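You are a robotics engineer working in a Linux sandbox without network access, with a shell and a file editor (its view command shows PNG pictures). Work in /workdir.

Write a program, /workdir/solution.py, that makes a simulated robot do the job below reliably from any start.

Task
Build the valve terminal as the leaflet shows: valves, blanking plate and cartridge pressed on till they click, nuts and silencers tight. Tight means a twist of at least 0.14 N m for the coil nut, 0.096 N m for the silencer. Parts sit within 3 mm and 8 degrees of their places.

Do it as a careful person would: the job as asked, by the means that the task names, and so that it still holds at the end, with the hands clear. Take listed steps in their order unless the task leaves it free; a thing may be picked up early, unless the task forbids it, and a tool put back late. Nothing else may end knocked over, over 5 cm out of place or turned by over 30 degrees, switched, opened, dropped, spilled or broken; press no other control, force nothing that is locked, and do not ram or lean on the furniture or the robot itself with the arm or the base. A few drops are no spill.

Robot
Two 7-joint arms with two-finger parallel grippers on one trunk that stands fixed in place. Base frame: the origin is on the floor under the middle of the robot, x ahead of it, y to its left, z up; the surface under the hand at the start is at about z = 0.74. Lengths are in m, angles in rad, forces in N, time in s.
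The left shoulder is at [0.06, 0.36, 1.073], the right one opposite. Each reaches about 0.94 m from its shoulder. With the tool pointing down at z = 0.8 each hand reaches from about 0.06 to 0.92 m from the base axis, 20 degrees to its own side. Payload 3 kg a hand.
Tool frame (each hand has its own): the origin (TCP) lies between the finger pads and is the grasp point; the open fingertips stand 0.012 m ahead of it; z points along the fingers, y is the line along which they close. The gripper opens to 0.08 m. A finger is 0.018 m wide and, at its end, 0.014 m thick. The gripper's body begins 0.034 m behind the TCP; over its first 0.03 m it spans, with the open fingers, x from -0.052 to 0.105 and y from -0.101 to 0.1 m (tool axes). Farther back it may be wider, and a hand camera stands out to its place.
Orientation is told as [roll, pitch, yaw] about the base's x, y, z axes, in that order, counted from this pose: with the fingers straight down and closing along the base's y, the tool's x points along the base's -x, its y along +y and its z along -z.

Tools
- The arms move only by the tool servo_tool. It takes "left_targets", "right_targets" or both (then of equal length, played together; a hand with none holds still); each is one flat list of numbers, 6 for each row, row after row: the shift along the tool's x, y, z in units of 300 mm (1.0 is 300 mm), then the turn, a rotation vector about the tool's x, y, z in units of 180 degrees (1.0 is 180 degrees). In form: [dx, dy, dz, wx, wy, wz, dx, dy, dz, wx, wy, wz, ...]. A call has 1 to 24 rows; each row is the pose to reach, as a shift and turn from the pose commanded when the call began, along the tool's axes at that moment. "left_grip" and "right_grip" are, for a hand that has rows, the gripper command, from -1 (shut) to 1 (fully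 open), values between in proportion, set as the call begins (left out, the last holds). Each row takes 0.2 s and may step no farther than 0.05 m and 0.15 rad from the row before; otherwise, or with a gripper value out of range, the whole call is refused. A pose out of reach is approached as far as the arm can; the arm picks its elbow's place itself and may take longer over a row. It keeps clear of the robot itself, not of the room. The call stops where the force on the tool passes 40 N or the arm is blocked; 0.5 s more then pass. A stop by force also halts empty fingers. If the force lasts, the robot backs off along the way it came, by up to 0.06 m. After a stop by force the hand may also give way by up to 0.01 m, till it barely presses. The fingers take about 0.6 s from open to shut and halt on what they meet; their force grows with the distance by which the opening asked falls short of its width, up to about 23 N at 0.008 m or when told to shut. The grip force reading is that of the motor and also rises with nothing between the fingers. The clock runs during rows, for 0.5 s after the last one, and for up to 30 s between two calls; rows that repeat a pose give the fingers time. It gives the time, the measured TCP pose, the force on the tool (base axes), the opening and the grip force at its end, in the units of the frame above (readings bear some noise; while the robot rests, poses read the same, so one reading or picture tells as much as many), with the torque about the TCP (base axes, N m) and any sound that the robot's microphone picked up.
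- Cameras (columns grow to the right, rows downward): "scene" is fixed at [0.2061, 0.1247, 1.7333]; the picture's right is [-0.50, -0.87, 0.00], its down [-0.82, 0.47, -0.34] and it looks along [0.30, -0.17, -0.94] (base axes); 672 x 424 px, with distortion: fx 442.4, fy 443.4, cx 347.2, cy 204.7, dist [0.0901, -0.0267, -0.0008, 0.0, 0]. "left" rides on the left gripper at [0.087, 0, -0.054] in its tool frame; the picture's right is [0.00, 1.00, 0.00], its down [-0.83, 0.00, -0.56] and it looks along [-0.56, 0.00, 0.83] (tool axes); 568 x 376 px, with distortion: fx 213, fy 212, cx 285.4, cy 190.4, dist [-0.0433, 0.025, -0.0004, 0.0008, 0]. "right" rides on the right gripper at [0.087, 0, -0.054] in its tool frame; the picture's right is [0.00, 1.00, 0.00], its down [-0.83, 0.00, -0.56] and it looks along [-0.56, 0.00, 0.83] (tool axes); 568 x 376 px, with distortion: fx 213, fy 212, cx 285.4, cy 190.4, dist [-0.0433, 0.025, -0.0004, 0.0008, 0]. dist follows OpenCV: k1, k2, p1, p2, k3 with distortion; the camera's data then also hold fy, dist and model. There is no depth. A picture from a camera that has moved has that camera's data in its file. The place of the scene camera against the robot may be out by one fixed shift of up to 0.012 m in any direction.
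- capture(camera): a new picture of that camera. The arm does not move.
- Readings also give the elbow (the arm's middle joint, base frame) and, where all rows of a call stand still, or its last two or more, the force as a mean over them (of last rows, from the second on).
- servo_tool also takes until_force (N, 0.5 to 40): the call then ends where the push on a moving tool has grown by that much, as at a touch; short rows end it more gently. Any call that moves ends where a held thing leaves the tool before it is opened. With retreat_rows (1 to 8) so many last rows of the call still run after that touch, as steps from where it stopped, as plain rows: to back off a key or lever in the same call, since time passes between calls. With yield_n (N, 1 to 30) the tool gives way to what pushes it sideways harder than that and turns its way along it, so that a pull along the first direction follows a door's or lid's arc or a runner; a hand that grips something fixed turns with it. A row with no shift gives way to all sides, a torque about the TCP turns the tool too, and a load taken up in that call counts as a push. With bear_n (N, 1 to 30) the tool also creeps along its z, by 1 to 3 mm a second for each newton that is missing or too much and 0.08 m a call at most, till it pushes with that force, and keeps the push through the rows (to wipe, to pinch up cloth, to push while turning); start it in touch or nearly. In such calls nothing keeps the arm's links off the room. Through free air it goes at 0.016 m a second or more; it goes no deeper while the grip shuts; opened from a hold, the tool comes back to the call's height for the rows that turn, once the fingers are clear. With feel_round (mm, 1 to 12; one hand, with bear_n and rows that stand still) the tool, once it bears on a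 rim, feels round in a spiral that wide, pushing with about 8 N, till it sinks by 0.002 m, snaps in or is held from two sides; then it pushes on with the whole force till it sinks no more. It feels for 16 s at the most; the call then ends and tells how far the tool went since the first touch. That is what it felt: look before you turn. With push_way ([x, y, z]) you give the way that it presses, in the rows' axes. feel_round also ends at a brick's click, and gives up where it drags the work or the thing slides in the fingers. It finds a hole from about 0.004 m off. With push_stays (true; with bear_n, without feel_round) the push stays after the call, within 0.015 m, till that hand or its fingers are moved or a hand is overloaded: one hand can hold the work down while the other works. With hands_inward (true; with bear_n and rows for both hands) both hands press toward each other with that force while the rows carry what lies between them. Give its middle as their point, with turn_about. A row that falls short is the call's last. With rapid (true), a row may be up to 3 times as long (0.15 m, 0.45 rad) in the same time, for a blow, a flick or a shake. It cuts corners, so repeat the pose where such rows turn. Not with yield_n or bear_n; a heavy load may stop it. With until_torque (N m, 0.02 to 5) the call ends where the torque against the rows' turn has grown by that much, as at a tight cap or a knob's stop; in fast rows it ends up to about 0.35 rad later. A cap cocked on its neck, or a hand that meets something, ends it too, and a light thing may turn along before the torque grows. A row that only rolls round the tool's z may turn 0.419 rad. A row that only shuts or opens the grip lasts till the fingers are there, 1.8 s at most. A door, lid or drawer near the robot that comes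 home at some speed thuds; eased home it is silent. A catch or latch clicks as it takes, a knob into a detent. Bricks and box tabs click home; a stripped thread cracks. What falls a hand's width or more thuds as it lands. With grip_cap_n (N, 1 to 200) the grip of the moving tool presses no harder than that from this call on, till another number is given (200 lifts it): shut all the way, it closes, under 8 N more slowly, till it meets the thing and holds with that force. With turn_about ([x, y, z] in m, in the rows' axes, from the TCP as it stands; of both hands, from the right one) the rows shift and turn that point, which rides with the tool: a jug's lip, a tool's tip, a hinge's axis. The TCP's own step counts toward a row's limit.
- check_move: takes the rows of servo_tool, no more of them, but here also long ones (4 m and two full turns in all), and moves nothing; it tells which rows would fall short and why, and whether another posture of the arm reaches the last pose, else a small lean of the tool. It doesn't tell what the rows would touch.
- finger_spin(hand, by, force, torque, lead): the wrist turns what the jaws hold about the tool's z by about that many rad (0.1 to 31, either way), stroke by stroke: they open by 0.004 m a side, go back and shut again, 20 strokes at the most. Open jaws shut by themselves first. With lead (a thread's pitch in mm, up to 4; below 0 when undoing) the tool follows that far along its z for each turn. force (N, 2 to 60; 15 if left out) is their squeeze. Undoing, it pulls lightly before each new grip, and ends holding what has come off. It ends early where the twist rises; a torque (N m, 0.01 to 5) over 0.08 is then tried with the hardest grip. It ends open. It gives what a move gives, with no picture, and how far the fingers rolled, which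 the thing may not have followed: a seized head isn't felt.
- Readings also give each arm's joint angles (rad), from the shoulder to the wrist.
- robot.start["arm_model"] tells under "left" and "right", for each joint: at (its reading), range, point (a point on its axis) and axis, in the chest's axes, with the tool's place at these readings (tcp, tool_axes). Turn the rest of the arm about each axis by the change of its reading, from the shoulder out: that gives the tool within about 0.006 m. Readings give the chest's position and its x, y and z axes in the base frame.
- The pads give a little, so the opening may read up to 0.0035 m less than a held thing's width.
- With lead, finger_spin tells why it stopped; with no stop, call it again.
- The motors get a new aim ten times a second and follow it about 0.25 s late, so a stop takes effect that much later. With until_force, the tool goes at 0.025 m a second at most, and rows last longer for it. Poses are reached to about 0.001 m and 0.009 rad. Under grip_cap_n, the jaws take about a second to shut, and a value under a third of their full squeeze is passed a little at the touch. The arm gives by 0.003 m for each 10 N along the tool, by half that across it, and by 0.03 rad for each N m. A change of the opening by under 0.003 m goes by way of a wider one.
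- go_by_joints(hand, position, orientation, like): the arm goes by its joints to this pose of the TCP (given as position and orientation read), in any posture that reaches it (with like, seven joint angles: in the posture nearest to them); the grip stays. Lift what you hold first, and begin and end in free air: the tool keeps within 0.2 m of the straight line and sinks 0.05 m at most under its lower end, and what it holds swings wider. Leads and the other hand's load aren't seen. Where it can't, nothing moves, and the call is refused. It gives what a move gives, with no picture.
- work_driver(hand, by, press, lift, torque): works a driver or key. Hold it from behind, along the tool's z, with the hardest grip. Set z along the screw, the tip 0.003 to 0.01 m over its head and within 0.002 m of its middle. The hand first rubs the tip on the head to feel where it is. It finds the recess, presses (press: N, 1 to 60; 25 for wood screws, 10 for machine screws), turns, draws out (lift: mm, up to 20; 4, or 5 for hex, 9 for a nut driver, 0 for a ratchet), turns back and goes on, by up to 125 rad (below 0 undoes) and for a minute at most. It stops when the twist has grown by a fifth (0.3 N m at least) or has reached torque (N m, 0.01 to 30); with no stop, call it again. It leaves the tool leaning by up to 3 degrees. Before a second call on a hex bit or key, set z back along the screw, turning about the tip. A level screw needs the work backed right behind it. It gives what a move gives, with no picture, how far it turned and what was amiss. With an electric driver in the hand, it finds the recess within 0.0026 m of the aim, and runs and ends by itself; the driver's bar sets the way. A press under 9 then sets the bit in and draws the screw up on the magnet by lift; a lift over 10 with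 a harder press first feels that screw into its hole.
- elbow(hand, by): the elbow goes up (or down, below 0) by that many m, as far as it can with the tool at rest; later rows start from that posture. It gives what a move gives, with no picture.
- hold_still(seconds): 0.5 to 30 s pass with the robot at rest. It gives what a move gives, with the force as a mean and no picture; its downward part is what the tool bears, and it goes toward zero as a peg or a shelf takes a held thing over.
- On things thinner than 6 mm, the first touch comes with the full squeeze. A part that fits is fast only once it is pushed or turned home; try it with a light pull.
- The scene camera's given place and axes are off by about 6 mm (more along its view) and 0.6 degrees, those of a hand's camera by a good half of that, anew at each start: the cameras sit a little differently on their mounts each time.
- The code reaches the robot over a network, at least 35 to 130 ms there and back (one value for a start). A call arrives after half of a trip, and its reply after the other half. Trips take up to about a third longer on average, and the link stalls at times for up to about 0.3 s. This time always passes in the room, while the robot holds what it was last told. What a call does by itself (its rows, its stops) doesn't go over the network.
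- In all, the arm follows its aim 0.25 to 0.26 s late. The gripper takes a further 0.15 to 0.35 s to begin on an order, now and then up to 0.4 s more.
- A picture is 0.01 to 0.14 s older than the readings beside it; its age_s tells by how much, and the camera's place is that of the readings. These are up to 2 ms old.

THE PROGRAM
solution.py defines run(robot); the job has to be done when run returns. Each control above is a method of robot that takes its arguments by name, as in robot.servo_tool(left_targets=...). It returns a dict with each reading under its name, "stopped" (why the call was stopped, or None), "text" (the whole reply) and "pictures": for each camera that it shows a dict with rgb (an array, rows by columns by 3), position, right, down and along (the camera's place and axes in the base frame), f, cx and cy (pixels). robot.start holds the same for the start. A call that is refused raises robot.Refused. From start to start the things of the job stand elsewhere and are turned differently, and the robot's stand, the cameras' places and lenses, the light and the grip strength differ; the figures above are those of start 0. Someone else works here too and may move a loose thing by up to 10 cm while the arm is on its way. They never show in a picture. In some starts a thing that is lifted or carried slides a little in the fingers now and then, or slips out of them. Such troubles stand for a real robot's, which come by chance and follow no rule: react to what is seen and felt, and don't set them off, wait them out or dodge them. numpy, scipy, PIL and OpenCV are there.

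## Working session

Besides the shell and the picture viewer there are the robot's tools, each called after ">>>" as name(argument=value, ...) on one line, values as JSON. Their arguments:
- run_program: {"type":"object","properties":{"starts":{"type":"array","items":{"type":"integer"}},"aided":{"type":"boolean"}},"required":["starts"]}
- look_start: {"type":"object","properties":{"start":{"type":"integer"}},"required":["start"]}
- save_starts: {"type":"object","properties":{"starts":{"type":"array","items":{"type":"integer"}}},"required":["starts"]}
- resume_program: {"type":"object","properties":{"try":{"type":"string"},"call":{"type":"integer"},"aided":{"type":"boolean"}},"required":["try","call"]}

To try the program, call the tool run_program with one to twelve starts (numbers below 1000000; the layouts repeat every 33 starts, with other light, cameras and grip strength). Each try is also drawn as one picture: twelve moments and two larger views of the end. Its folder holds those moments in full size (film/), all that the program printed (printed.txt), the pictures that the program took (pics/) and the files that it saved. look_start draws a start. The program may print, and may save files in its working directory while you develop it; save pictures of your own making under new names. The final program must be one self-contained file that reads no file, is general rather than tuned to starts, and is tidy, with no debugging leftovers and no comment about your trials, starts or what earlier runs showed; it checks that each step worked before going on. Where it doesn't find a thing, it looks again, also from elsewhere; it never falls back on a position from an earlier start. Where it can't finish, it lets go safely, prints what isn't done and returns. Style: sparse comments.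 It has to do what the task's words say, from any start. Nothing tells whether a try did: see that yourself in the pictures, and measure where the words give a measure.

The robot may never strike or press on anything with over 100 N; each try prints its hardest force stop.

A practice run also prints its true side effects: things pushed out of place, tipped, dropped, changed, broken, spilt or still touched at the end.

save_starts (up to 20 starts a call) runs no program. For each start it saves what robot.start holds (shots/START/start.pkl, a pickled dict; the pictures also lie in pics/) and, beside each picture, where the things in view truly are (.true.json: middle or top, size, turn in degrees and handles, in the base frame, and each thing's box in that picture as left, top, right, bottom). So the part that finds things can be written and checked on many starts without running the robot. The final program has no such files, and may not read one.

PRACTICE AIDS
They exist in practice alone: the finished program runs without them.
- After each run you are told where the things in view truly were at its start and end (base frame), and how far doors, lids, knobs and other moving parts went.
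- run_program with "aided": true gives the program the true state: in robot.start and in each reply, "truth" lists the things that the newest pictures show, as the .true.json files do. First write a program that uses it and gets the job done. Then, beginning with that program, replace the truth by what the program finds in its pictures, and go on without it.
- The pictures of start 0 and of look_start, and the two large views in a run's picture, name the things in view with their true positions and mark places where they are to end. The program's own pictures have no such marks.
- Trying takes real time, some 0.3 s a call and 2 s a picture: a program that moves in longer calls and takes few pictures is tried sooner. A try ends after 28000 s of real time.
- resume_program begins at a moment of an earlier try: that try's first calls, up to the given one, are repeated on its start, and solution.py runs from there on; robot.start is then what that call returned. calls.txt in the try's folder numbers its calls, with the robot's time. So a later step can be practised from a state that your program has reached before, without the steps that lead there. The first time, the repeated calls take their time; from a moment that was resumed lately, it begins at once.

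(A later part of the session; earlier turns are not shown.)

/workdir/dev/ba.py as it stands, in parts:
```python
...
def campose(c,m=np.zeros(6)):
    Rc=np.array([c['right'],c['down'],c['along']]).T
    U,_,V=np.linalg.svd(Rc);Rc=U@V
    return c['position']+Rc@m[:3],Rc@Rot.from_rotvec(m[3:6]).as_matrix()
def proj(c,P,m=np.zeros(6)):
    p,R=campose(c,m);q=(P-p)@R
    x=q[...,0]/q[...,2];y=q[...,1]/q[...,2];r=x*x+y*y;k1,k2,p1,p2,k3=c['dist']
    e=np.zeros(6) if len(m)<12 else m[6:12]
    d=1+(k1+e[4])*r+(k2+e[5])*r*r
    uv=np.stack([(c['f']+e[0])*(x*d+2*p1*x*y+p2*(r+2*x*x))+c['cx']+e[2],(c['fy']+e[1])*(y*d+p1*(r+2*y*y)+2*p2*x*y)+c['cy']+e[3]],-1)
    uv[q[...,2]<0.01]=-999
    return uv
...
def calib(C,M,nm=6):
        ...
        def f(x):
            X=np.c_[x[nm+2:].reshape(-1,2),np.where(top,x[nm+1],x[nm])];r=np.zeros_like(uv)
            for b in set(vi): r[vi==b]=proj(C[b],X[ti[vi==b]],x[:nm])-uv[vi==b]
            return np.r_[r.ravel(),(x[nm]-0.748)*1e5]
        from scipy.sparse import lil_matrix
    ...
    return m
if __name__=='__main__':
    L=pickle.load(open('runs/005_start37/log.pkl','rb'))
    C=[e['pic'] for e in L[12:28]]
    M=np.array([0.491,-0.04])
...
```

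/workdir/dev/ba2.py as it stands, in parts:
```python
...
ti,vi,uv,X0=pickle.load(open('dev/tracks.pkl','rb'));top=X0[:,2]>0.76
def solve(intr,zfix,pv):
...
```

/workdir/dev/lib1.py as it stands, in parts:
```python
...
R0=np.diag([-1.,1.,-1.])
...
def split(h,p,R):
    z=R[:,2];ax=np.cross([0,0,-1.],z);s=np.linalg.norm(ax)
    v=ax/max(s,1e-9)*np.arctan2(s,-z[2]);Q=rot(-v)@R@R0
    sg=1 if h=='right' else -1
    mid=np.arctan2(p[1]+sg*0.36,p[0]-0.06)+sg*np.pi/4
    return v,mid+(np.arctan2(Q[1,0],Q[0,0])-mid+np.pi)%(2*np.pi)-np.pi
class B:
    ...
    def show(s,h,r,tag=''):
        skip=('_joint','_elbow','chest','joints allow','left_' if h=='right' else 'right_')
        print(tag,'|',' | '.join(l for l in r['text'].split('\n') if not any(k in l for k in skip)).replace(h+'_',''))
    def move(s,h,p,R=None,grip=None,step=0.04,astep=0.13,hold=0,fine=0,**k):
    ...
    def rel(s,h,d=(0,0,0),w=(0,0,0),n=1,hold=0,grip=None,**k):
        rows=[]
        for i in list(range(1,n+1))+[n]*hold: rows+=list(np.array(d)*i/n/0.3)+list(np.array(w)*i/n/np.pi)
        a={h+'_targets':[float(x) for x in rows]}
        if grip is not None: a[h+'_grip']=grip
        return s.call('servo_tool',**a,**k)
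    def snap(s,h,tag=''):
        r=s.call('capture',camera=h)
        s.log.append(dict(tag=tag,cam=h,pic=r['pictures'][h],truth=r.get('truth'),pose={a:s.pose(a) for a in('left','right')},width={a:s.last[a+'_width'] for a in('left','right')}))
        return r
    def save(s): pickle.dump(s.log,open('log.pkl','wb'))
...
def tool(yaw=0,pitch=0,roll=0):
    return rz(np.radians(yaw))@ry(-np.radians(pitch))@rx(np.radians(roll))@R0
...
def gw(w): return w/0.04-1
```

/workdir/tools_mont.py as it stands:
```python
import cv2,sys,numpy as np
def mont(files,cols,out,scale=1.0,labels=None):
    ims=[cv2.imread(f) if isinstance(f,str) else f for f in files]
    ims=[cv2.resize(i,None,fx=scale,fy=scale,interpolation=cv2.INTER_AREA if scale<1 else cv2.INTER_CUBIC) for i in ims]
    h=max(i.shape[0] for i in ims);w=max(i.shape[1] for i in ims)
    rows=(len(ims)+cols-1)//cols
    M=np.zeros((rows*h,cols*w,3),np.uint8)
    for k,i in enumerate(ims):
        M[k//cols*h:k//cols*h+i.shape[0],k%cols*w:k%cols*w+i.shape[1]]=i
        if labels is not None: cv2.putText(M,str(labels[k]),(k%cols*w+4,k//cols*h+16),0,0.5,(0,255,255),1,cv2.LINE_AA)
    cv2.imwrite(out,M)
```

View /workdir/tmp/m2.png

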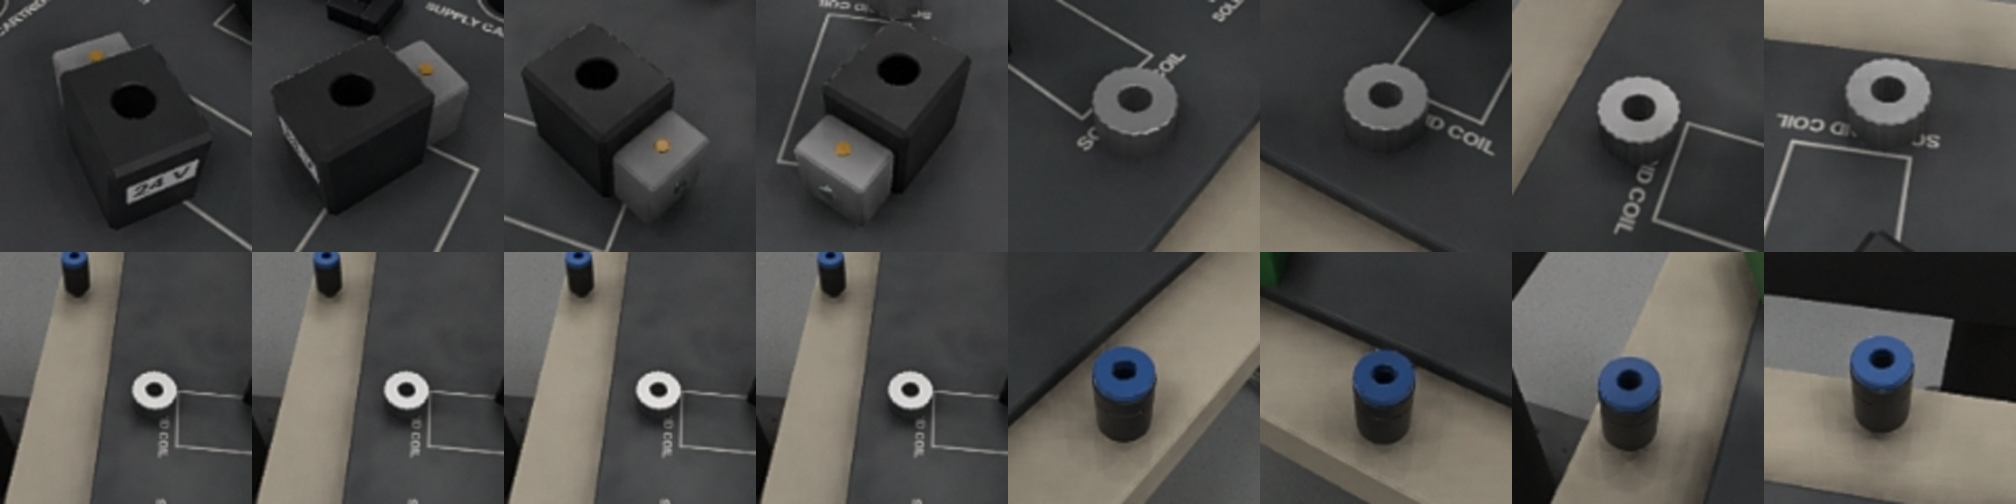

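View /workdir/tmp/m.png

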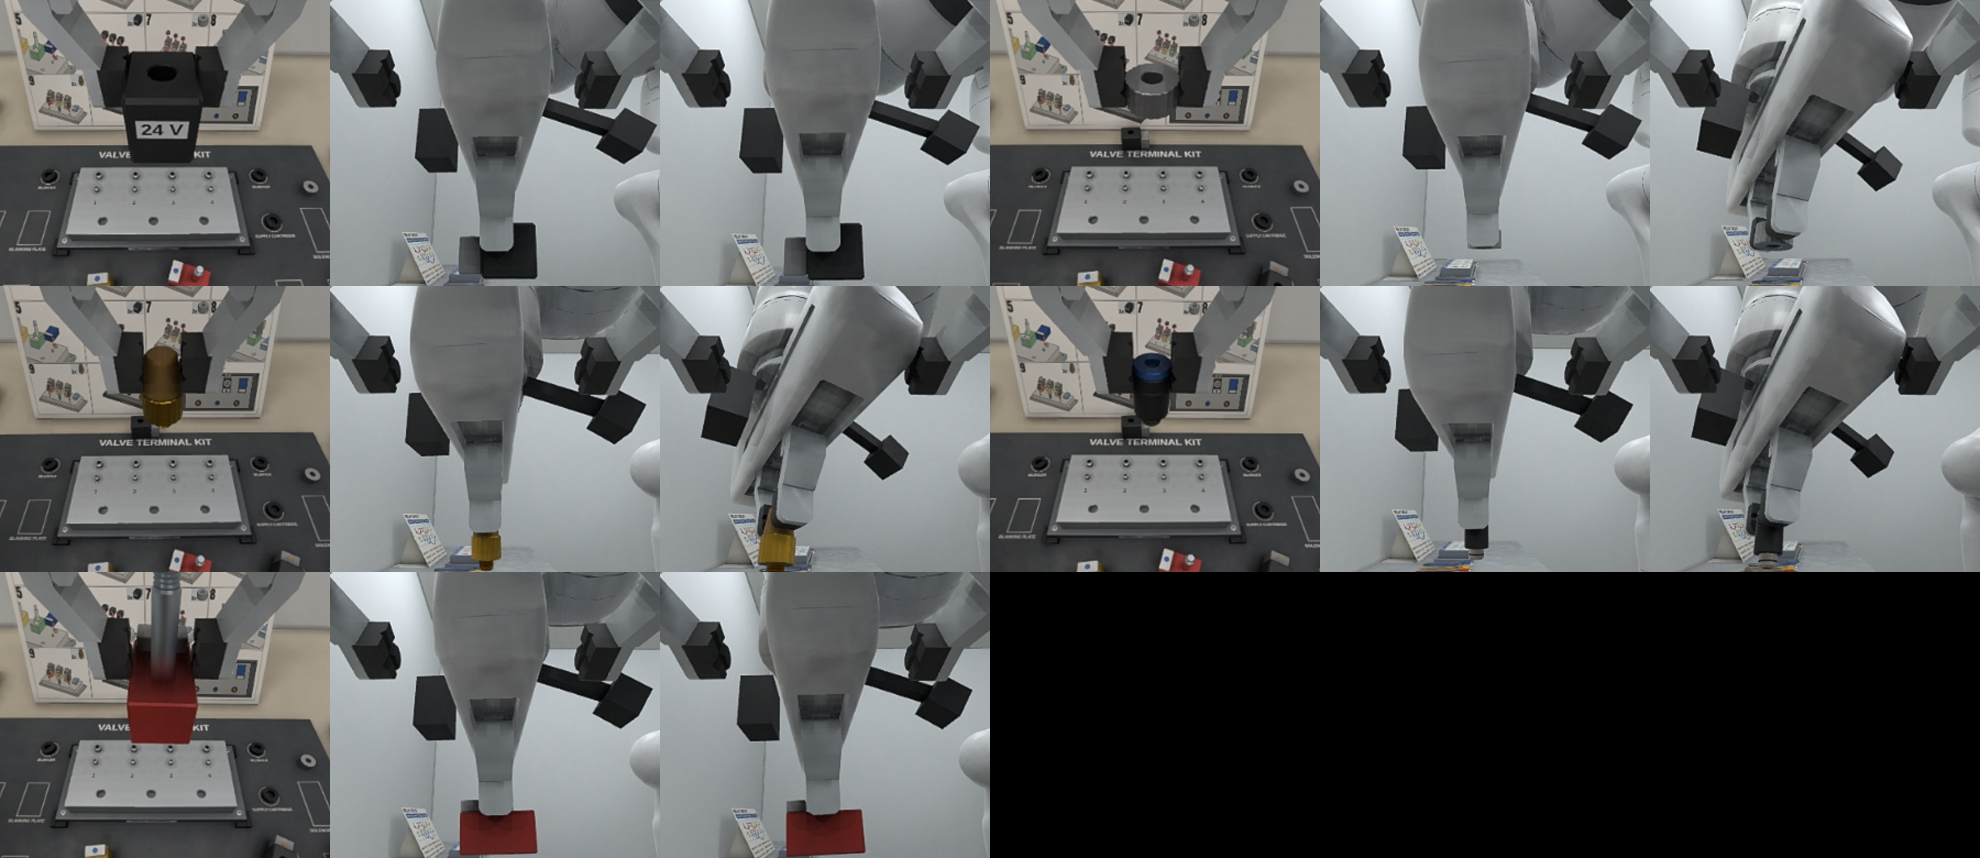

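```bash
cd /workdir; python3 -c "
import pickle,sys
sys.path.insert(0,'dev')
from lib1 import *
L=pickle.load(open('runs/006_start70/log.pkl','rb'))
for e in L[:22]:
    p,R=e['pose']['right'];v,a=split('right',p,R);print(e['tag'],p,v,np.degrees(a).round())
"; sed -n 48,82p runs/006_start70/calls.txt | tr '\n' ';'
```

```text
man [ 0.4974 -0.0417  0.9126] [0.0002 0.0036 0.    ] -60.0
man [ 0.4471 -0.0435  0.911 ] [ 0.0007 -0.347   0.    ] -0.0
man [ 0.4942 -0.0347  0.915 ] [-0.0025 -0.0043 -0.    ] 60.0
man [ 0.4877 -0.0364  0.9136] [ 0.0027 -0.0007  0.    ] 120.0
man [ 0.4921 -0.0904  0.9047] [ 0.435  -0.0008  0.    ] 90.0
man [ 0.4525 -0.0078  0.9041] [-0.2816 -0.3394 -0.    ] -40.0
coil [ 0.3959 -0.2025  0.8118] [-0.0015 -0.0013 -0.    ] -50.0
coil [ 0.398  -0.1831  0.8126] [0.0007 0.0027 0.    ] 30.0
coil [ 0.3827 -0.1758  0.8155] [-0.001   0.0028  0.    ] 110.0
coil [ 0.3715 -0.1952  0.8148] [0.0013 0.0043 0.    ] 190.0
nut [ 0.3266 -0.2067  0.8007] [0.0002 0.0028 0.    ] -50.0
nut [ 0.3265 -0.1894  0.8005] [0.0053 0.0008 0.    ] 30.0
nut [ 0.3097 -0.1843  0.8045] [-0.001   0.0028  0.    ] 110.0
nut [ 0.3041 -0.2001  0.7997] [0.002  0.0003 0.    ] 189.0
sil [ 0.3022 -0.2323  0.8925] [0.004  0.0004 0.    ] 96.0
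sil [ 0.3022 -0.2323  0.8925] [0.004  0.0004 0.    ] 96.0
sil [ 0.3022 -0.2323  0.8925] [0.002  0.0002 0.    ] 96.0
sil [ 0.3022 -0.2323  0.8925] [0.004  0.0004 0.    ] 96.0
cart [ 0.2781 -0.1333  0.8105] [-0.0026  0.0031  0.    ] -50.0
cart [ 0.2831 -0.105   0.812 ] [0.0001 0.0058 0.    ] 30.0
cart [ 0.2579 -0.0947  0.8124] [0.0019 0.0007 0.    ] 110.0
cart [ 0.2461 -0.1195  0.8083] [0.0016 0.0023 0.    ] 190.0
48 74.5 s capture;49 76.2 s servo_tool;50 79.6 s servo_tool;51 80.4 s servo_tool;52 81.1 s servo_tool;53 81.2 s capture;54 82.0 s servo_tool;55 82.8 s servo_tool;56 83.5 s servo_tool;57 83.6 s capture;58 84.3 s servo_tool;59 85.1 s servo_tool;60 85.9 s servo_tool;61 85.9 s capture;62 86.7 s servo_tool;63 87.5 s servo_tool;64 88.2 s servo_tool;65 88.3 s capture;66 89.0 s servo_tool;67 93.7 s servo_tool;68 95.4 s servo_tool;69 95.5 s capture;70 96.7 s servo_tool;71 99.5 s servo_tool;72 101.4 s servo_tool;73 101.5 s capture;74 103.2 s servo_tool;75 105.9 s servo_tool;76 107.5 s servo_tool;77 107.6 s capture;78 108.7 s servo_tool;79 111.5 s servo_tool;80 114.7 s servo_tool;81 114.8 s capture;82 116.0 s servo_tool;
```

```bash
cd /workdir; mkdir -p src; cat > src/a_geom.py <<'E'
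import cv2
import numpy as np
from scipy.spatial import ConvexHull
from scipy.spatial.transform import Rotation

MM = 0.001
DEG = np.pi / 180
X, Y, Z = np.eye(3)
DOWN = np.diag([-1.0, 1.0, -1.0])
SIDE = {"left": 1, "right": -1}
norm = np.linalg.norm


# ---------------------------------------------------------------- geometry

def rot(v):
    return Rotation.from_rotvec(v).as_matrix()


def rotvec(R):
    return Rotation.from_matrix(R).as_rotvec()


def unit(v):
    return v / np.maximum(norm(v, axis=-1, keepdims=True), 1e-12)


def wrap(a):
    return (a + np.pi) % (2 * np.pi) - np.pi


def swing(a, b):
    """Rotation vector of the shortest turn from direction a to direction b."""
    axis = np.cross(a, b)
    return unit(axis) * np.arctan2(norm(axis, axis=-1), np.sum(a * b, axis=-1))[..., None]


def frame(p=(0, 0, 0), R=np.eye(3)):
    p, R = np.asarray(p, float), np.asarray(R, float)
    T = np.zeros(np.broadcast_shapes(p.shape[:-1], R.shape[:-2]) + (4, 4))
    T[..., :3, :3], T[..., :3, 3], T[..., 3, 3] = R, p, 1
    return T


def inv(T):
    return np.linalg.inv(T)


def apply(T, P):
    if T.ndim == 2:
        return P @ T[:3, :3].T + T[:3, 3]
    return P @ np.swapaxes(T[..., :3, :3], -1, -2) + T[..., None, :3, 3]


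def nudge(T, d, about=(0, 0, 0)):
    """T shifted by d[:3] and turned by d[3:] round its own point `about`, both in the outer axes."""
    c = apply(T, np.asarray(about, float))
    R = rot(d[3:])
    return frame(c + d[:3] - R @ c, R) @ T


def shifted(T, d):
    return frame(d) @ T


def tilt_of(T):
    return np.arccos(np.clip(T[..., 2, 2], -1, 1))


class Solid:
    """A convex piece with one paint."""

    def __init__(self, corners, paint=None):
        hull = ConvexHull(corners)
        self.paint, self.corners = paint, corners[hull.vertices]
        self.triangles, self.facing = corners[hull.simplices], hull.equations[:, :3]
        _, first = np.unique(np.round(hull.equations, 5) + 0.0, axis=0, return_index=True)
        self.planes = hull.equations[first]
        self.edges = [(*corners[np.delete(hull.simplices[i], k)], self.facing[i], self.facing[j])
                      for i, near in enumerate(hull.neighbors) for k, j in enumerate(near)
                      if i < j and self.facing[i] @ self.facing[j] < 0.9999]

    def gap(self, P):
        return (P @ self.planes[:, :3].T + self.planes[:, 3]).max(-1)

    def entry(self, eye, D):
        """Where the rays eye + t D enter the solid: t (inf for a miss) and the face's number."""
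        slope = D @ self.planes[:, :3].T
        slope[np.abs(slope) < 1e-12] = 1e-12
        t = -(self.planes[:, :3] @ eye + self.planes[:, 3]) / slope
        front = np.where(slope < 0, t, -np.inf)
        near, far = front.max(-1), np.where(slope > 0, t, np.inf).min(-1)
        return np.where((near < far) & (near > 0), near, np.inf), front.argmax(-1)


def box(xs, ys, zs, paint=None, bevel=0.0):
    lo, hi = np.array([xs, ys, zs], float).T
    signs = np.array([[a, b, c] for a in (-1, 1) for b in (-1, 1) for c in (-1, 1)])
    halves = [(hi - lo) / 2 - bevel * (1 - axis) for axis in np.eye(3)[:3 if bevel else 1]]
    return Solid(np.vstack([(hi + lo) / 2 + signs * half for half in halves]) * MM, paint)


def turned(profile, paint=None, at=(0, 0), sides=20):
    """A solid of revolution from (height, radius) pairs."""
    a = (np.arange(sides) + 0.5) * 2 * np.pi / sides
    ring = np.c_[np.cos(a), np.sin(a)] / np.cos(np.pi / sides) ** 0.67
    return Solid(np.vstack([np.c_[at + r * ring, np.full(sides, z)] for z, r in profile]) * MM, paint)


def along(a, b, step):
    n = max(1, round(norm(b - a) / step))
    return a + (b - a) * ((np.arange(n) + 0.5) / n)[:, None]


class Shape:
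    """A union of solids, with points on its edges and on its skin."""

    def __init__(self, solids, step=2 * MM):
        self.solids = solids
        self.corners = np.vstack([s.corners for s in solids])
        self.middle = (self.corners.min(0) + self.corners.max(0)) / 2
        self.radius = norm(self.corners - self.middle, axis=1).max()
        rows = np.array([(p, unit(b - a), n, m) for s in solids for a, b, n, m in s.edges for p in along(a, b, step)])
        self.edge = rows[self.gap(rows[:, 0]) > -0.05 * MM]

    def gap(self, P):
        return np.min([s.gap(P) for s in self.solids], axis=0)

    def hides(self, eye, P):
        D = P - eye
        reach = 1 - 0.6 * MM / norm(D, axis=-1)
        return np.any([s.entry(eye, D)[0] < reach for s in self.solids], axis=0)

    def outline(self, eye):
        """Points and tangents of the contours and sharp creases seen from eye."""
        P, T, n, m = self.edge.transpose(1, 0, 2)
        look = unit(eye - P)
        a, b = np.sum(n * look, 1), np.sum(m * look, 1)
        keep = (a * b < 0) | ((np.minimum(a, b) > 0.15) & (np.sum(n * m, 1) < 0.5))
        P, T = P[keep], T[keep]
        seen = ~self.hides(eye, P)
        return P[seen], T[seen]
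E
cat > dev/shapes0.py <<'E'
def valve(paint):
    return Shape([box((-22,22),(-13,13),(0,24),paint,0),box((-22,-10),(-12,12),(24,30),'white'),
        turned([(30,2.5),(30.3,2.5)],'blue',(-16,0),12),turned([(24,4.5),(56,4.5)],'steel',(5,0)),turned([(56,4),(64,4),(65,3)],'steel',(5,0))])
SH=dict(valve=valve('red'),
 plate=Shape([box((-22,22),(-13,13),(0,16),'blue'),box((-21,-11),(-12,12),(16,16.5),'white')]),
 coil=Shape([box((-16,16),(-13,13),(0,32),'black',1.5),box((16,30),(-10,10),(4,26),'grey',1),turned([(-.1,5),(32.1,5)],'hole'),turned([(26,2),(26.5,2)],'orange',(23,0),12)]),
 nut=Shape([turned([(0,11),(12,11)],'steel'),turned([(-.1,4.3),(12.1,4.3)],'hole')]),
 sil=Shape([turned([(0,5),(7,5)],'brass'),turned([(7,9.3),(19,9.3)],'brass'),turned([(19,8),(37,6.5)],'bronze')]),
 cart=Shape([turned([(0,5),(8,5)],'steel'),turned([(8,7.8),(27,7.8)],'black'),turned([(27,7.8),(31,7.8)],'blue'),turned([(30,3),(31.1,3)],'hole')]))
E
cat > dev/ov.py <<'E'
import sys,pickle; sys.path.insert(0,'dev')
exec(open('src/a_geom.py').read()); exec(open('dev/shapes0.py').read())
import ba
from tools_mont import mont
def overlay(c,m,sh,T,half=45,k=5,col=(0,255,255)):
    p,R=ba.campose(c,m);P,_=sh.outline(apply(inv(T),p));uv=ba.proj(c,apply(T,P),m)
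    c0=ba.proj(c,apply(T,sh.middle[None]),m)[0]
    A=np.array([[-k,0,k*(half+c0[0])],[0,-k,k*(half+c0[1])]])
    im=cv2.warpAffine(c['rgb'][...,::-1].copy(),A,(2*half*k,2*half*k),flags=cv2.INTER_CUBIC)
    im=(255*(im/255.)**0.7).astype(np.uint8)
    for q in uv@A[:,:2].T+A[:,2]: cv2.circle(im,tuple((q*16).astype(int)),16,col,-1,cv2.LINE_AA,4)
    return im
if __name__=='__main__':
    L=pickle.load(open('runs/006_start70/log.pkl','rb'))
    src=open('dev/ba.py').read().replace('(x[nm]-0.748)*1e5','(x[nm]-0.748)*0').split("if __name__")[0];g={};exec(src,g)
    m=g['calib']([e['pic'] for e in L[:14]+L[18:22]],np.array([0.491,-0.04]));np.save('dev/m70.npy',m)
E
python3 dev/ov.py; sed -i 's#runs/005_start37#runs/006_start70#; s/L\[12:28\]/L[:14]+L[18:22]/' dev/ba2.py; python3 dev/ba2.py
```

```text
32 117 mount [ 0.9616 -0.8873  5.566  -4.9351 -7.4285  2.544 ] [] z [0.7472 0.7852] med 0.15063362212527964
32 116 mount [ 0.9267 -0.822   5.5498 -4.7688 -7.1947  2.3454] [] z [0.7473 0.7852] med 0.1700913370624032
[array([-0.02, -0.01]), array([0.15, 0.08]), array([0.1 , 0.04]), array([-0.01, -0.1 ]), array([-0.01,  0.05]), array([-0.05, -0.18]), array([ 0.38, -0.15]), array([0.45, 0.08]), array([-0.34,  0.02]), array([0.06, 0.59]), array([-0.09, -0.32]), array([ 0.03, -0.11]), array([-0.1 ,  0.07]), array([-0.17,  0.04]), array([-0.07, -0.73])]
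0 0 [1e-06, 1e-06, 1e-06, 1e-06, 1e-06, 1e-06] 
 mount [ 0.9274 -0.8539  5.6065 -4.7375 -7.2369  2.5007] [ 0. -0. -0. -0. -0. -0.] z [0.7472 0.7852] med 0.16438249821382933
1 0 [1e-06, 1e-06, 1e-06, 1e-06, 1e-06, 1e-06] 
 mount [  0.9237  -0.7428   5.3317  -2.3724 -10.4439   1.9419] [ 0.4985  0.2987 -0.8228 -0.3597  0.0046 -0.004 ] z [0.7471 0.7851] med 0.11323377962102416
0 0 [0.0003, 0.0003, 0.0003, 0.001, 0.001, 0.001] 
 mount [ 0.8349 -0.4748  4.8043 -5.6284 -5.8559  0.8703] [ 0. -0. -0. -0. -0. -0.] z [0.7481 0.7859] med 0.04830914118610497
[[ 0.1085 -0.2273 -0.2508  1.5687  0.6197 -0.3877]
 [ 0.062   0.2138  0.0563  1.3841  0.0324 -0.9341]
 [-0.0568 -0.2152 -0.004   0.956  -0.2377  0.7568]
 [ 0.0271 -0.0182  0.0573  0.264  -0.6107  0.112 ]
 [ 0.0955  0.0899  0.116   1.0677  0.1531  0.5911]
 [-0.0598  0.1662 -0.0762  0.265   0.1524  0.1246]
 [-0.0113 -0.1231 -0.1773  0.9407 -0.7381 -0.2548]
 [-0.0992  0.2876  0.1017  0.4399 -0.0754  0.897 ]
 [ 0.191   0.2036  0.1182  0.57   -0.6656  0.329 ]
 [-0.1126 -0.0559 -0.017   1.1872  0.5105  0.1101]
 [-0.     -0.      0.      0.     -0.      0.    ]
 [-0.2725 -0.1052  0.2502  0.0264  0.1225 -0.6623]
 [ 0.0331 -0.0822  0.208  -0.0171 -0.0003  0.0022]
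 [-0.2896 -0.1412 -0.2584  0.5185  0.1372  0.1   ]
 [-0.     -0.      0.      0.     -0.      0.    ]
 [-0.     -0.      0.      0.     -0.     -0.    ]
 [ 0.2142 -0.1096 -0.0332 -0.187  -0.2584 -0.3619]
 [ 0.1704  0.1166 -0.0909  0.2338 -0.2158  0.1616]]
0.024 0.019 0.02 0.048 0.043 0.041 0.022 0.035 0.048 0.021 0.037 0.043 0.026 0.021 0.026 0.032 0.048 0.023 
```

```bash
cd /workdir; cat > dev/v0.py <<'E'
class View:
    def __init__(self, picture, mount=np.eye(4)):
        self.rgb = picture["rgb"].astype(np.float32)
        self.f = np.array([picture["f"], picture["fy"]])
        self.c = np.array([picture["cx"], picture["cy"]])
        self.dist = np.asarray(picture["dist"], float)
        axes = Rotation.from_matrix(np.array([picture[k] for k in ("right", "down", "along")]).T)
        self.given = frame(picture["position"], axes.as_matrix())
        self.pose = self.given @ mount
    def project(self, P, pose=None):
        pose = self.pose if pose is None else pose
        q = (P - pose[:3, 3]) @ pose[:3, :3]
        depth = np.maximum(q[..., 2], 1e-3)
        x, y = np.clip(q[..., 0] / depth, -3, 3), np.clip(q[..., 1] / depth, -3, 3)
        k1, k2, p1, p2, k3 = self.dist
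        r = x * x + y * y
        d = 1 + r * (k1 + r * (k2 + r * k3))
        return np.stack([x * d + 2 * p1 * x * y + p2 * (r + 2 * x * x),
                         y * d + 2 * p2 * x * y + p1 * (r + 2 * y * y)], -1) * self.f + self.c
    def sample(self, uv, image=None):
        return cv2.remap(self.rgb if image is None else image, uv.astype(np.float32), None, cv2.INTER_CUBIC, borderMode=cv2.BORDER_REPLICATE)
    def edges(self, P, T, reach, lines=False):
        uv = self.project(P)
        t = unit(self.project(P + T * 0.2 * MM) - uv)
        n = t[:, ::-1] * [1, -1]
        s = np.arange(-np.ceil(reach) - 2, np.ceil(reach) + 2.1, 0.5)
        grid = uv[:, None] + s[:, None] * n[:, None]
        cut = sum(self.sample(grid + k * t[:, None]) for k in (-1, 0, 1)) / 3
        if lines:
            g = (2 * cut[:, 3:-3] - cut[:, :-6] - cut[:, 6:]).mean(-1) / 2
        else:
            g = norm(cut[:, 5:-1] + cut[:, 4:-2] - cut[:, 2:-4] - cut[:, 1:-5], axis=-1) / 3.5
        s = s[4:-4]
        a, b, c = g[:, :-2], g[:, 1:-1], g[:, 2:]
        merit = np.where((b >= a) & (b > c) & (b>0), np.sqrt(np.abs(b)) * np.exp(-0.5 * (s / reach) ** 2), 0)
        i, k = np.arange(len(P)), merit.argmax(1)
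        a, b, c = a[i, k], b[i, k], c[i, k]
        offset = s[k] + 0.25 * (a - c) / np.minimum(a - 2 * b + c, -1e-6)
        weight = (merit[i, k] > 0) * b ** 2 / (b ** 2 + 5 ** 2)
        return n, np.sum(n * uv, 1) + offset, weight
def fit(views,sh,T,free=(0,1,5)):
    for reach in (4,3,2,1.5,1.5):
        D=[]
        for v in views:
            P,Tn=sh.outline(apply(inv(T),v.pose[:3,3]));D.append((v,P,*v.edges(apply(T,P),Tn@T[:3,:3].T,reach)))
        f=lambda d:np.concatenate([np.sum(v.project(apply(nudge(T,d),P))*n,1)-e for v,P,n,e,w in D])
        w=np.concatenate([d[4] for d in D]);x=np.zeros(6)
        J=np.array([(f(np.eye(6)[k]*1e-5)-f(x))/1e-5 for k in free]).T;r0=f(x);y=np.zeros(len(free))
        for it in range(5):
            r=r0+J@y;ww=w/(1+(r/(reach/3))**2);y=-np.linalg.solve(J.T@(J*ww[:,None])+np.eye(len(free))*10,J.T@(ww*r0))
        x[list(free)]=y;T=nudge(T,x)
    return T
E
cat > dev/ov2.py <<'E'
import sys; sys.path.insert(0,'dev')
from ov import *
exec(open('dev/v0.py').read())
np.set_printoptions(precision=4,suppress=True)
L=pickle.load(open('runs/006_start70/log.pkl','rb'));m=np.load('dev/m70.npy')
L5=pickle.load(open('runs/005_start37/log.pkl','rb'));m5=np.array([-0.1241,1.5656,-5.2462,-4.5738,1.0503,-4.2784])/1000
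out=[]
def go(name,pics,m,T,half=45,free=(0,1,2,5)):
    V=[View(c,frame(m[:3],rot(m[3:]))) for c in pics]
    T=fit(V,SH[name],T,free);print(name,T[:3,3],rotvec(T[:3,:3])/DEG)
    out.extend(cv2.resize(overlay(c,m,SH[name],T,half,6),(490,490),interpolation=cv2.INTER_AREA) for c in pics)
go('valve',[e['pic'] for e in L5[23:27]],m5,frame([.395,-.081,.7461],rot(Z*252*DEG)),58)
go('coil',[e['pic'] for e in L[6:10]],m,frame([.386-.0063,-.191+.003,.7472],rot(Z*-26*DEG)),50)
go('nut',[e['pic'] for e in L[10:12]],m,frame([.316,-.197,.7472]),30)
go('cart',[e['pic'] for e in L[18:20]],m,frame([.265,-.116,.7392]),35)
mont(out,4,'tmp/m.png')
E
python3 dev/ov2.py
```

```text
valve [ 0.3949 -0.0816  0.7455] [  -0.      -0.    -108.354]
coil [ 0.38   -0.1885  0.7463] [  0.       0.     -26.9193]
nut [ 0.3162 -0.1973  0.7467] [0.     0.     5.6496]
cart [ 0.2652 -0.1171  0.7388] [0.     0.     5.9461]
```

View /workdir/tmp/m.png

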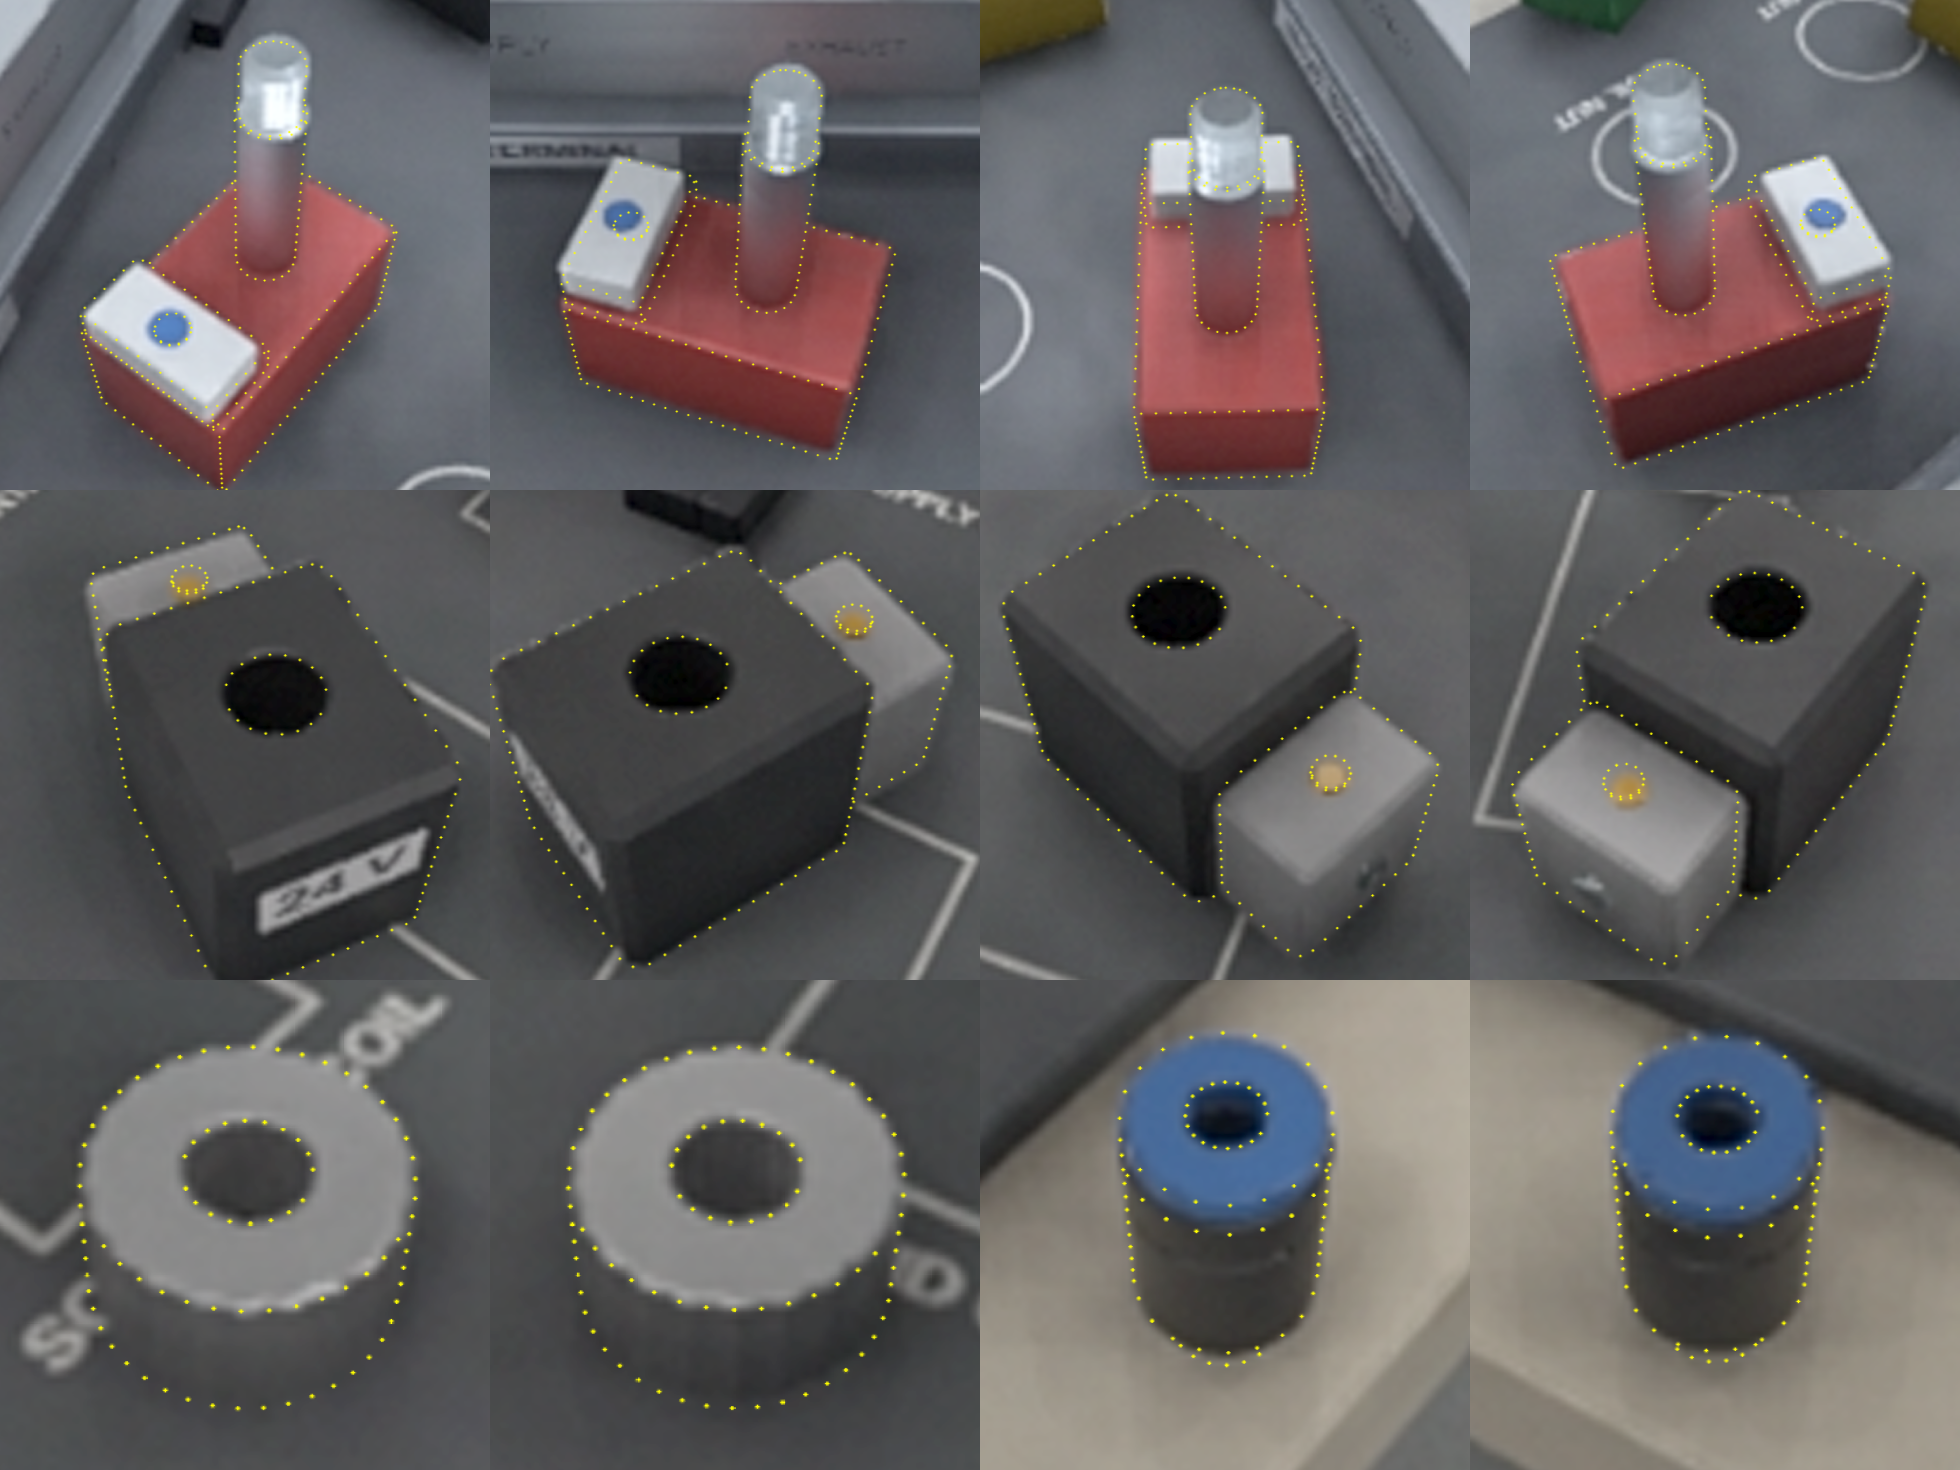

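```bash
cd /workdir; cat >> dev/lib1.py <<'E'
M=np.array([0.691,0.01,0.786])
PARK={'left':[0.4,0.45,1.05],'right':[0.4,-0.45,1.05]}
def up(b,h,z=0.9): b.move(h,b.pose(h)[0]*[1,1,0]+[0,0,z])
def pick(b,h,c,yaw,z,w):
    b.move(h,[*c,0.9],tool(yaw),grip=gw(w)); b.move(h,[*c,z+0.02],tool(yaw)); b.move(h,[*c,z],tool(yaw),fine=1)
    b.show(h,b.rel(h,grip=-1,hold=3),'grip'); up(b,h,0.92)
def over(b,h,xy,z,yaw):
    b.move(h,[M[0]+xy[0],M[1]+xy[1],0.92],tool(yaw)); b.move(h,M+[*xy,z],tool(yaw),fine=2)
def release(b,h,w):
    b.rel(h,grip=gw(w),hold=2); up(b,h,0.92)
def park(b,h): b.move(h,PARK[h],R0)
E
cat dev/lib1.py > solution.py; cat >> solution.py <<'E'
def run(robot):
    b=B(robot); park(b,'right')
    def press(h,f=25):
        b.show(h,b.rel(h,[0,0,0.02],n=10,until_force=4),'touch')
        b.show(h,b.rel(h,hold=10,bear_n=10),'bear10')
        b.show(h,b.rel(h,hold=10,bear_n=20),'bear20')
        b.show(h,b.rel(h,hold=10,bear_n=30),'bear30')
        b.snap(h)
    h='left'
    pick(b,h,[0.623,0.167],-88,0.780,0.042); over(b,h,[0.022,0.075],0.032+0.011,0); b.snap(h); press(h); release(b,h,0.036)
    pick(b,h,[0.5,0.212],-43,0.780,0.042); over(b,h,[0.022,0.025],0.032+0.011,-180); b.snap(h); press(h); release(b,h,0.036); park(b,h)
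    h='right'
    pick(b,h,[0.563,0.036],90,0.780,0.042); over(b,h,[0.022,-0.025],0.032+0.011,0); b.snap(h); press(h); release(b,h,0.036); park(b,h)
    h='left'
    pick(b,h,[0.568,0.183],7,0.764,0.042); over(b,h,[0.022,-0.075],0.016+0.011,0); b.snap(h); press(h); release(b,h,0.036); park(b,h)
    h='right'
    for c,yaw,y in (((0.601,-0.169),-33,0.075),((0.552,-0.225),8,0.025),((0.57,-0.101),33,-0.025)):
        c=np.array(c)-0.007*np.array([np.cos(np.radians(yaw)),np.sin(np.radians(yaw))])
        pick(b,h,c,yaw,0.776,0.042); over(b,h,[0.027,y],0.028+0.069,0); b.snap(h)
        b.show(h,b.rel(h,[0,0,0.05],n=20,until_force=5),'touch'); b.show(h,b.rel(h,hold=5,bear_n=5),'bear5'); b.snap(h); release(b,h,0.036)
    b.save()
E
```

```text
(no output)
```

>>> run_program(starts=[25], aided=true)

```text
start 25: the program ran to its end; ended at 202 s after 123 calls; force stops 1, the hardest at 40 N; side effects: none; picture: runs/007_start25/film.png
truly, at the start (base frame, m): solenoid coil middle [0.601, -0.169, 0.764], turned -123.0 degrees; solenoid coil middle [0.552, -0.225, 0.764], turned -82.0 degrees; solenoid coil middle [0.57, -0.101, 0.764], turned -57.0 degrees; red valve middle [0.623, 0.167, 0.781], turned -178.0 degrees; yellow valve middle [0.5, 0.212, 0.781], turned 47.0 degrees; green valve middle [0.563, 0.036, 0.781], turned 0.0 degrees; coil nut middle [0.774, 0.246, 0.754], turned 21.0 degrees; coil nut middle [0.613, -0.223, 0.754], turned 24.0 degrees; coil nut middle [0.699, 0.268, 0.754], turned 138.0 degrees; blanking plate middle [0.568, 0.183, 0.756], turned -83.0 degrees; silencer middle [0.783, 0.114, 0.766], turned -95.0 degrees; silencer middle [0.6, -0.029, 0.766], turned 53.0 degrees; supply cartridge middle [0.52,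 -0.155, 0.763], turned 115.0 degrees; lab shirt middle [0.607, 0.491, 0.79]; valve manifold middle [0.691, 0.01, 0.77], turned -90.0 degrees; valve kit board middle [0.656, 0.01, 0.748], turned -90.0 degrees
truly, at the end (base frame, m): solenoid coil middle [0.725, 0.085, 0.809], turned -90.0 degrees; solenoid coil middle [0.727, 0.035, 0.826], turned -90.0 degrees; solenoid coil middle [0.726, -0.015, 0.826], turned -89.0 degrees; red valve middle [0.647, 0.157, 0.787], turned -160.0 degrees; yellow valve middle [0.713, 0.035, 0.819], turned -90.0 degrees; green valve middle [0.713, -0.015, 0.819], turned -90.0 degrees; coil nut middle [0.774, 0.246, 0.754], turned 21.0 degrees; coil nut middle [0.613, -0.223, 0.754], turned 24.0 degrees; coil nut middle [0.699, 0.268, 0.754], turned 138.0 degrees; blanking plate middle [0.713, -0.065, 0.796], turned -91.0 degrees; silencer middle [0.783, 0.114, 0.766], turned -95.0 degrees; silencer middle [0.6, -0.029, 0.766], turned 53.0 degrees; supply cartridge middle [0.52, -0.155, 0.763], turned 115.0 degrees; valve manifold middle [0.691, 0.01, 0.77], turned -90.0 degrees; valve kit board middle [0.656, 0.01, 0.748], turned -90.0 degrees; valve kit leaflet middle [0.964, -0.012, 0.873], turned -91.0 degrees
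 | ft_torque: [-0.01, -0.01, -0.01] | width: 0.0259 | finger_force: 27.9 | stops so far: 1, the hardest at 40 N
touch | time_s: 154.8 | position: [0.718, 0.0847, 0.8332] | orientation: [0.003, 0.0, 0.0] | wrist_force: [-1.3, -0.2, -1.3] | ft_torque: [0.0, 0.0, -0.07] | width: 0.0259 | finger_force: 28.6 | stops so far: 1, the hardest at 40 N
bear5 | time_s: 156.6 | position: [0.7179, 0.0849, 0.821] | orientation: [0.003, 0.0, 0.0] | wrist_force: [-0.2, -0.9, -0.1] | mean force: [0.02, -0.06, -0.66] | ft_torque: [0.0, 0.03, 0.0] | width: 0.0259 | finger_force: 27.6 | stops so far: 1, the hardest at 40 N
grip | time_s: 166.5 | position: [0.5449, -0.2256, 0.775] | orientation: [-0.002, -0.003, 0.14] | wrist_force: [-0.4, 0.7, -0.3] | mean force: [-0.24, 0.12, -0.04] | ft_torque: [0.0, -0.01, 0.01] | width: 0.0257 | finger_force: 28.0 | stops so far: 1, the hardest at 40 N
touch | time_s: 175.9 | position: [0.7183, 0.0345, 0.861] | orientation: [0.003, -0.005, 0.004] | wrist_force: [5.2, 0.9, -2.6] | ft_torque: [0.01, -0.1, 0.0] | width: 0.0257 | finger_force: 28.1 | stops so far: 1, the hardest at 40 N | stopped in row 11 (right hand): the force on the tool changed by as much as was asked; the commanded pose now lies on the row's line, as far along as the tool got
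bear5 | time_s: 177.7 | position: [0.7184, 0.0346, 0.8535] | orientation: [0.0, -0.004, 0.004] | wrist_force: [3.1, 0.5, 0.3] | mean force: [3.58, 0.02, 0.37] | ft_torque: [0.01, -0.08, -0.01] | width: 0.0257 | finger_force: 28.8 | stops so far: 1, the hardest at 40 N
grip | time_s: 187.6 | position: [0.5644, -0.1049, 0.7756] | orientation: [-0.002, 0.002, 0.577] | wrist_force: [-0.4, -0.5, 0.2] | mean force: [0.13, -0.02, -0.21] | ft_torque: [0.0, 0.03, 0.0] | width: 0.0261 | finger_force: 28.1 | stops so far: 1, the hardest at 40 N
touch | time_s: 197.5 | position: [0.7193, -0.0142, 0.8679] | orientation: [-0.004, 0.0, 0.004] | wrist_force: [0.4, -0.7, -0.2] | ft_torque: [-0.04, -0.03, -0.02] | width: 0.0261 | finger_force: 28.3 | stops so far: 1, the hardest at 40 N | stopped in row 9 (right hand): the force on the tool changed by as much as was asked; the commanded pose now lies on the row's line, as far along as the tool got
bear5 | time_s: 199.3 | position: [0.7189, -0.0146, 0.8631] | orientation: [-0.005, -0.003, 0.004] | wrist_force: [1.7, -1.3, 1.3] | mean force: [1.72, -1.64, 1.2] | ft_torque: [-0.01, -0.05, 0.02] | width: 0.0261 | finger_force: 28.0 | stops so far: 1, the hardest at 40 N
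```

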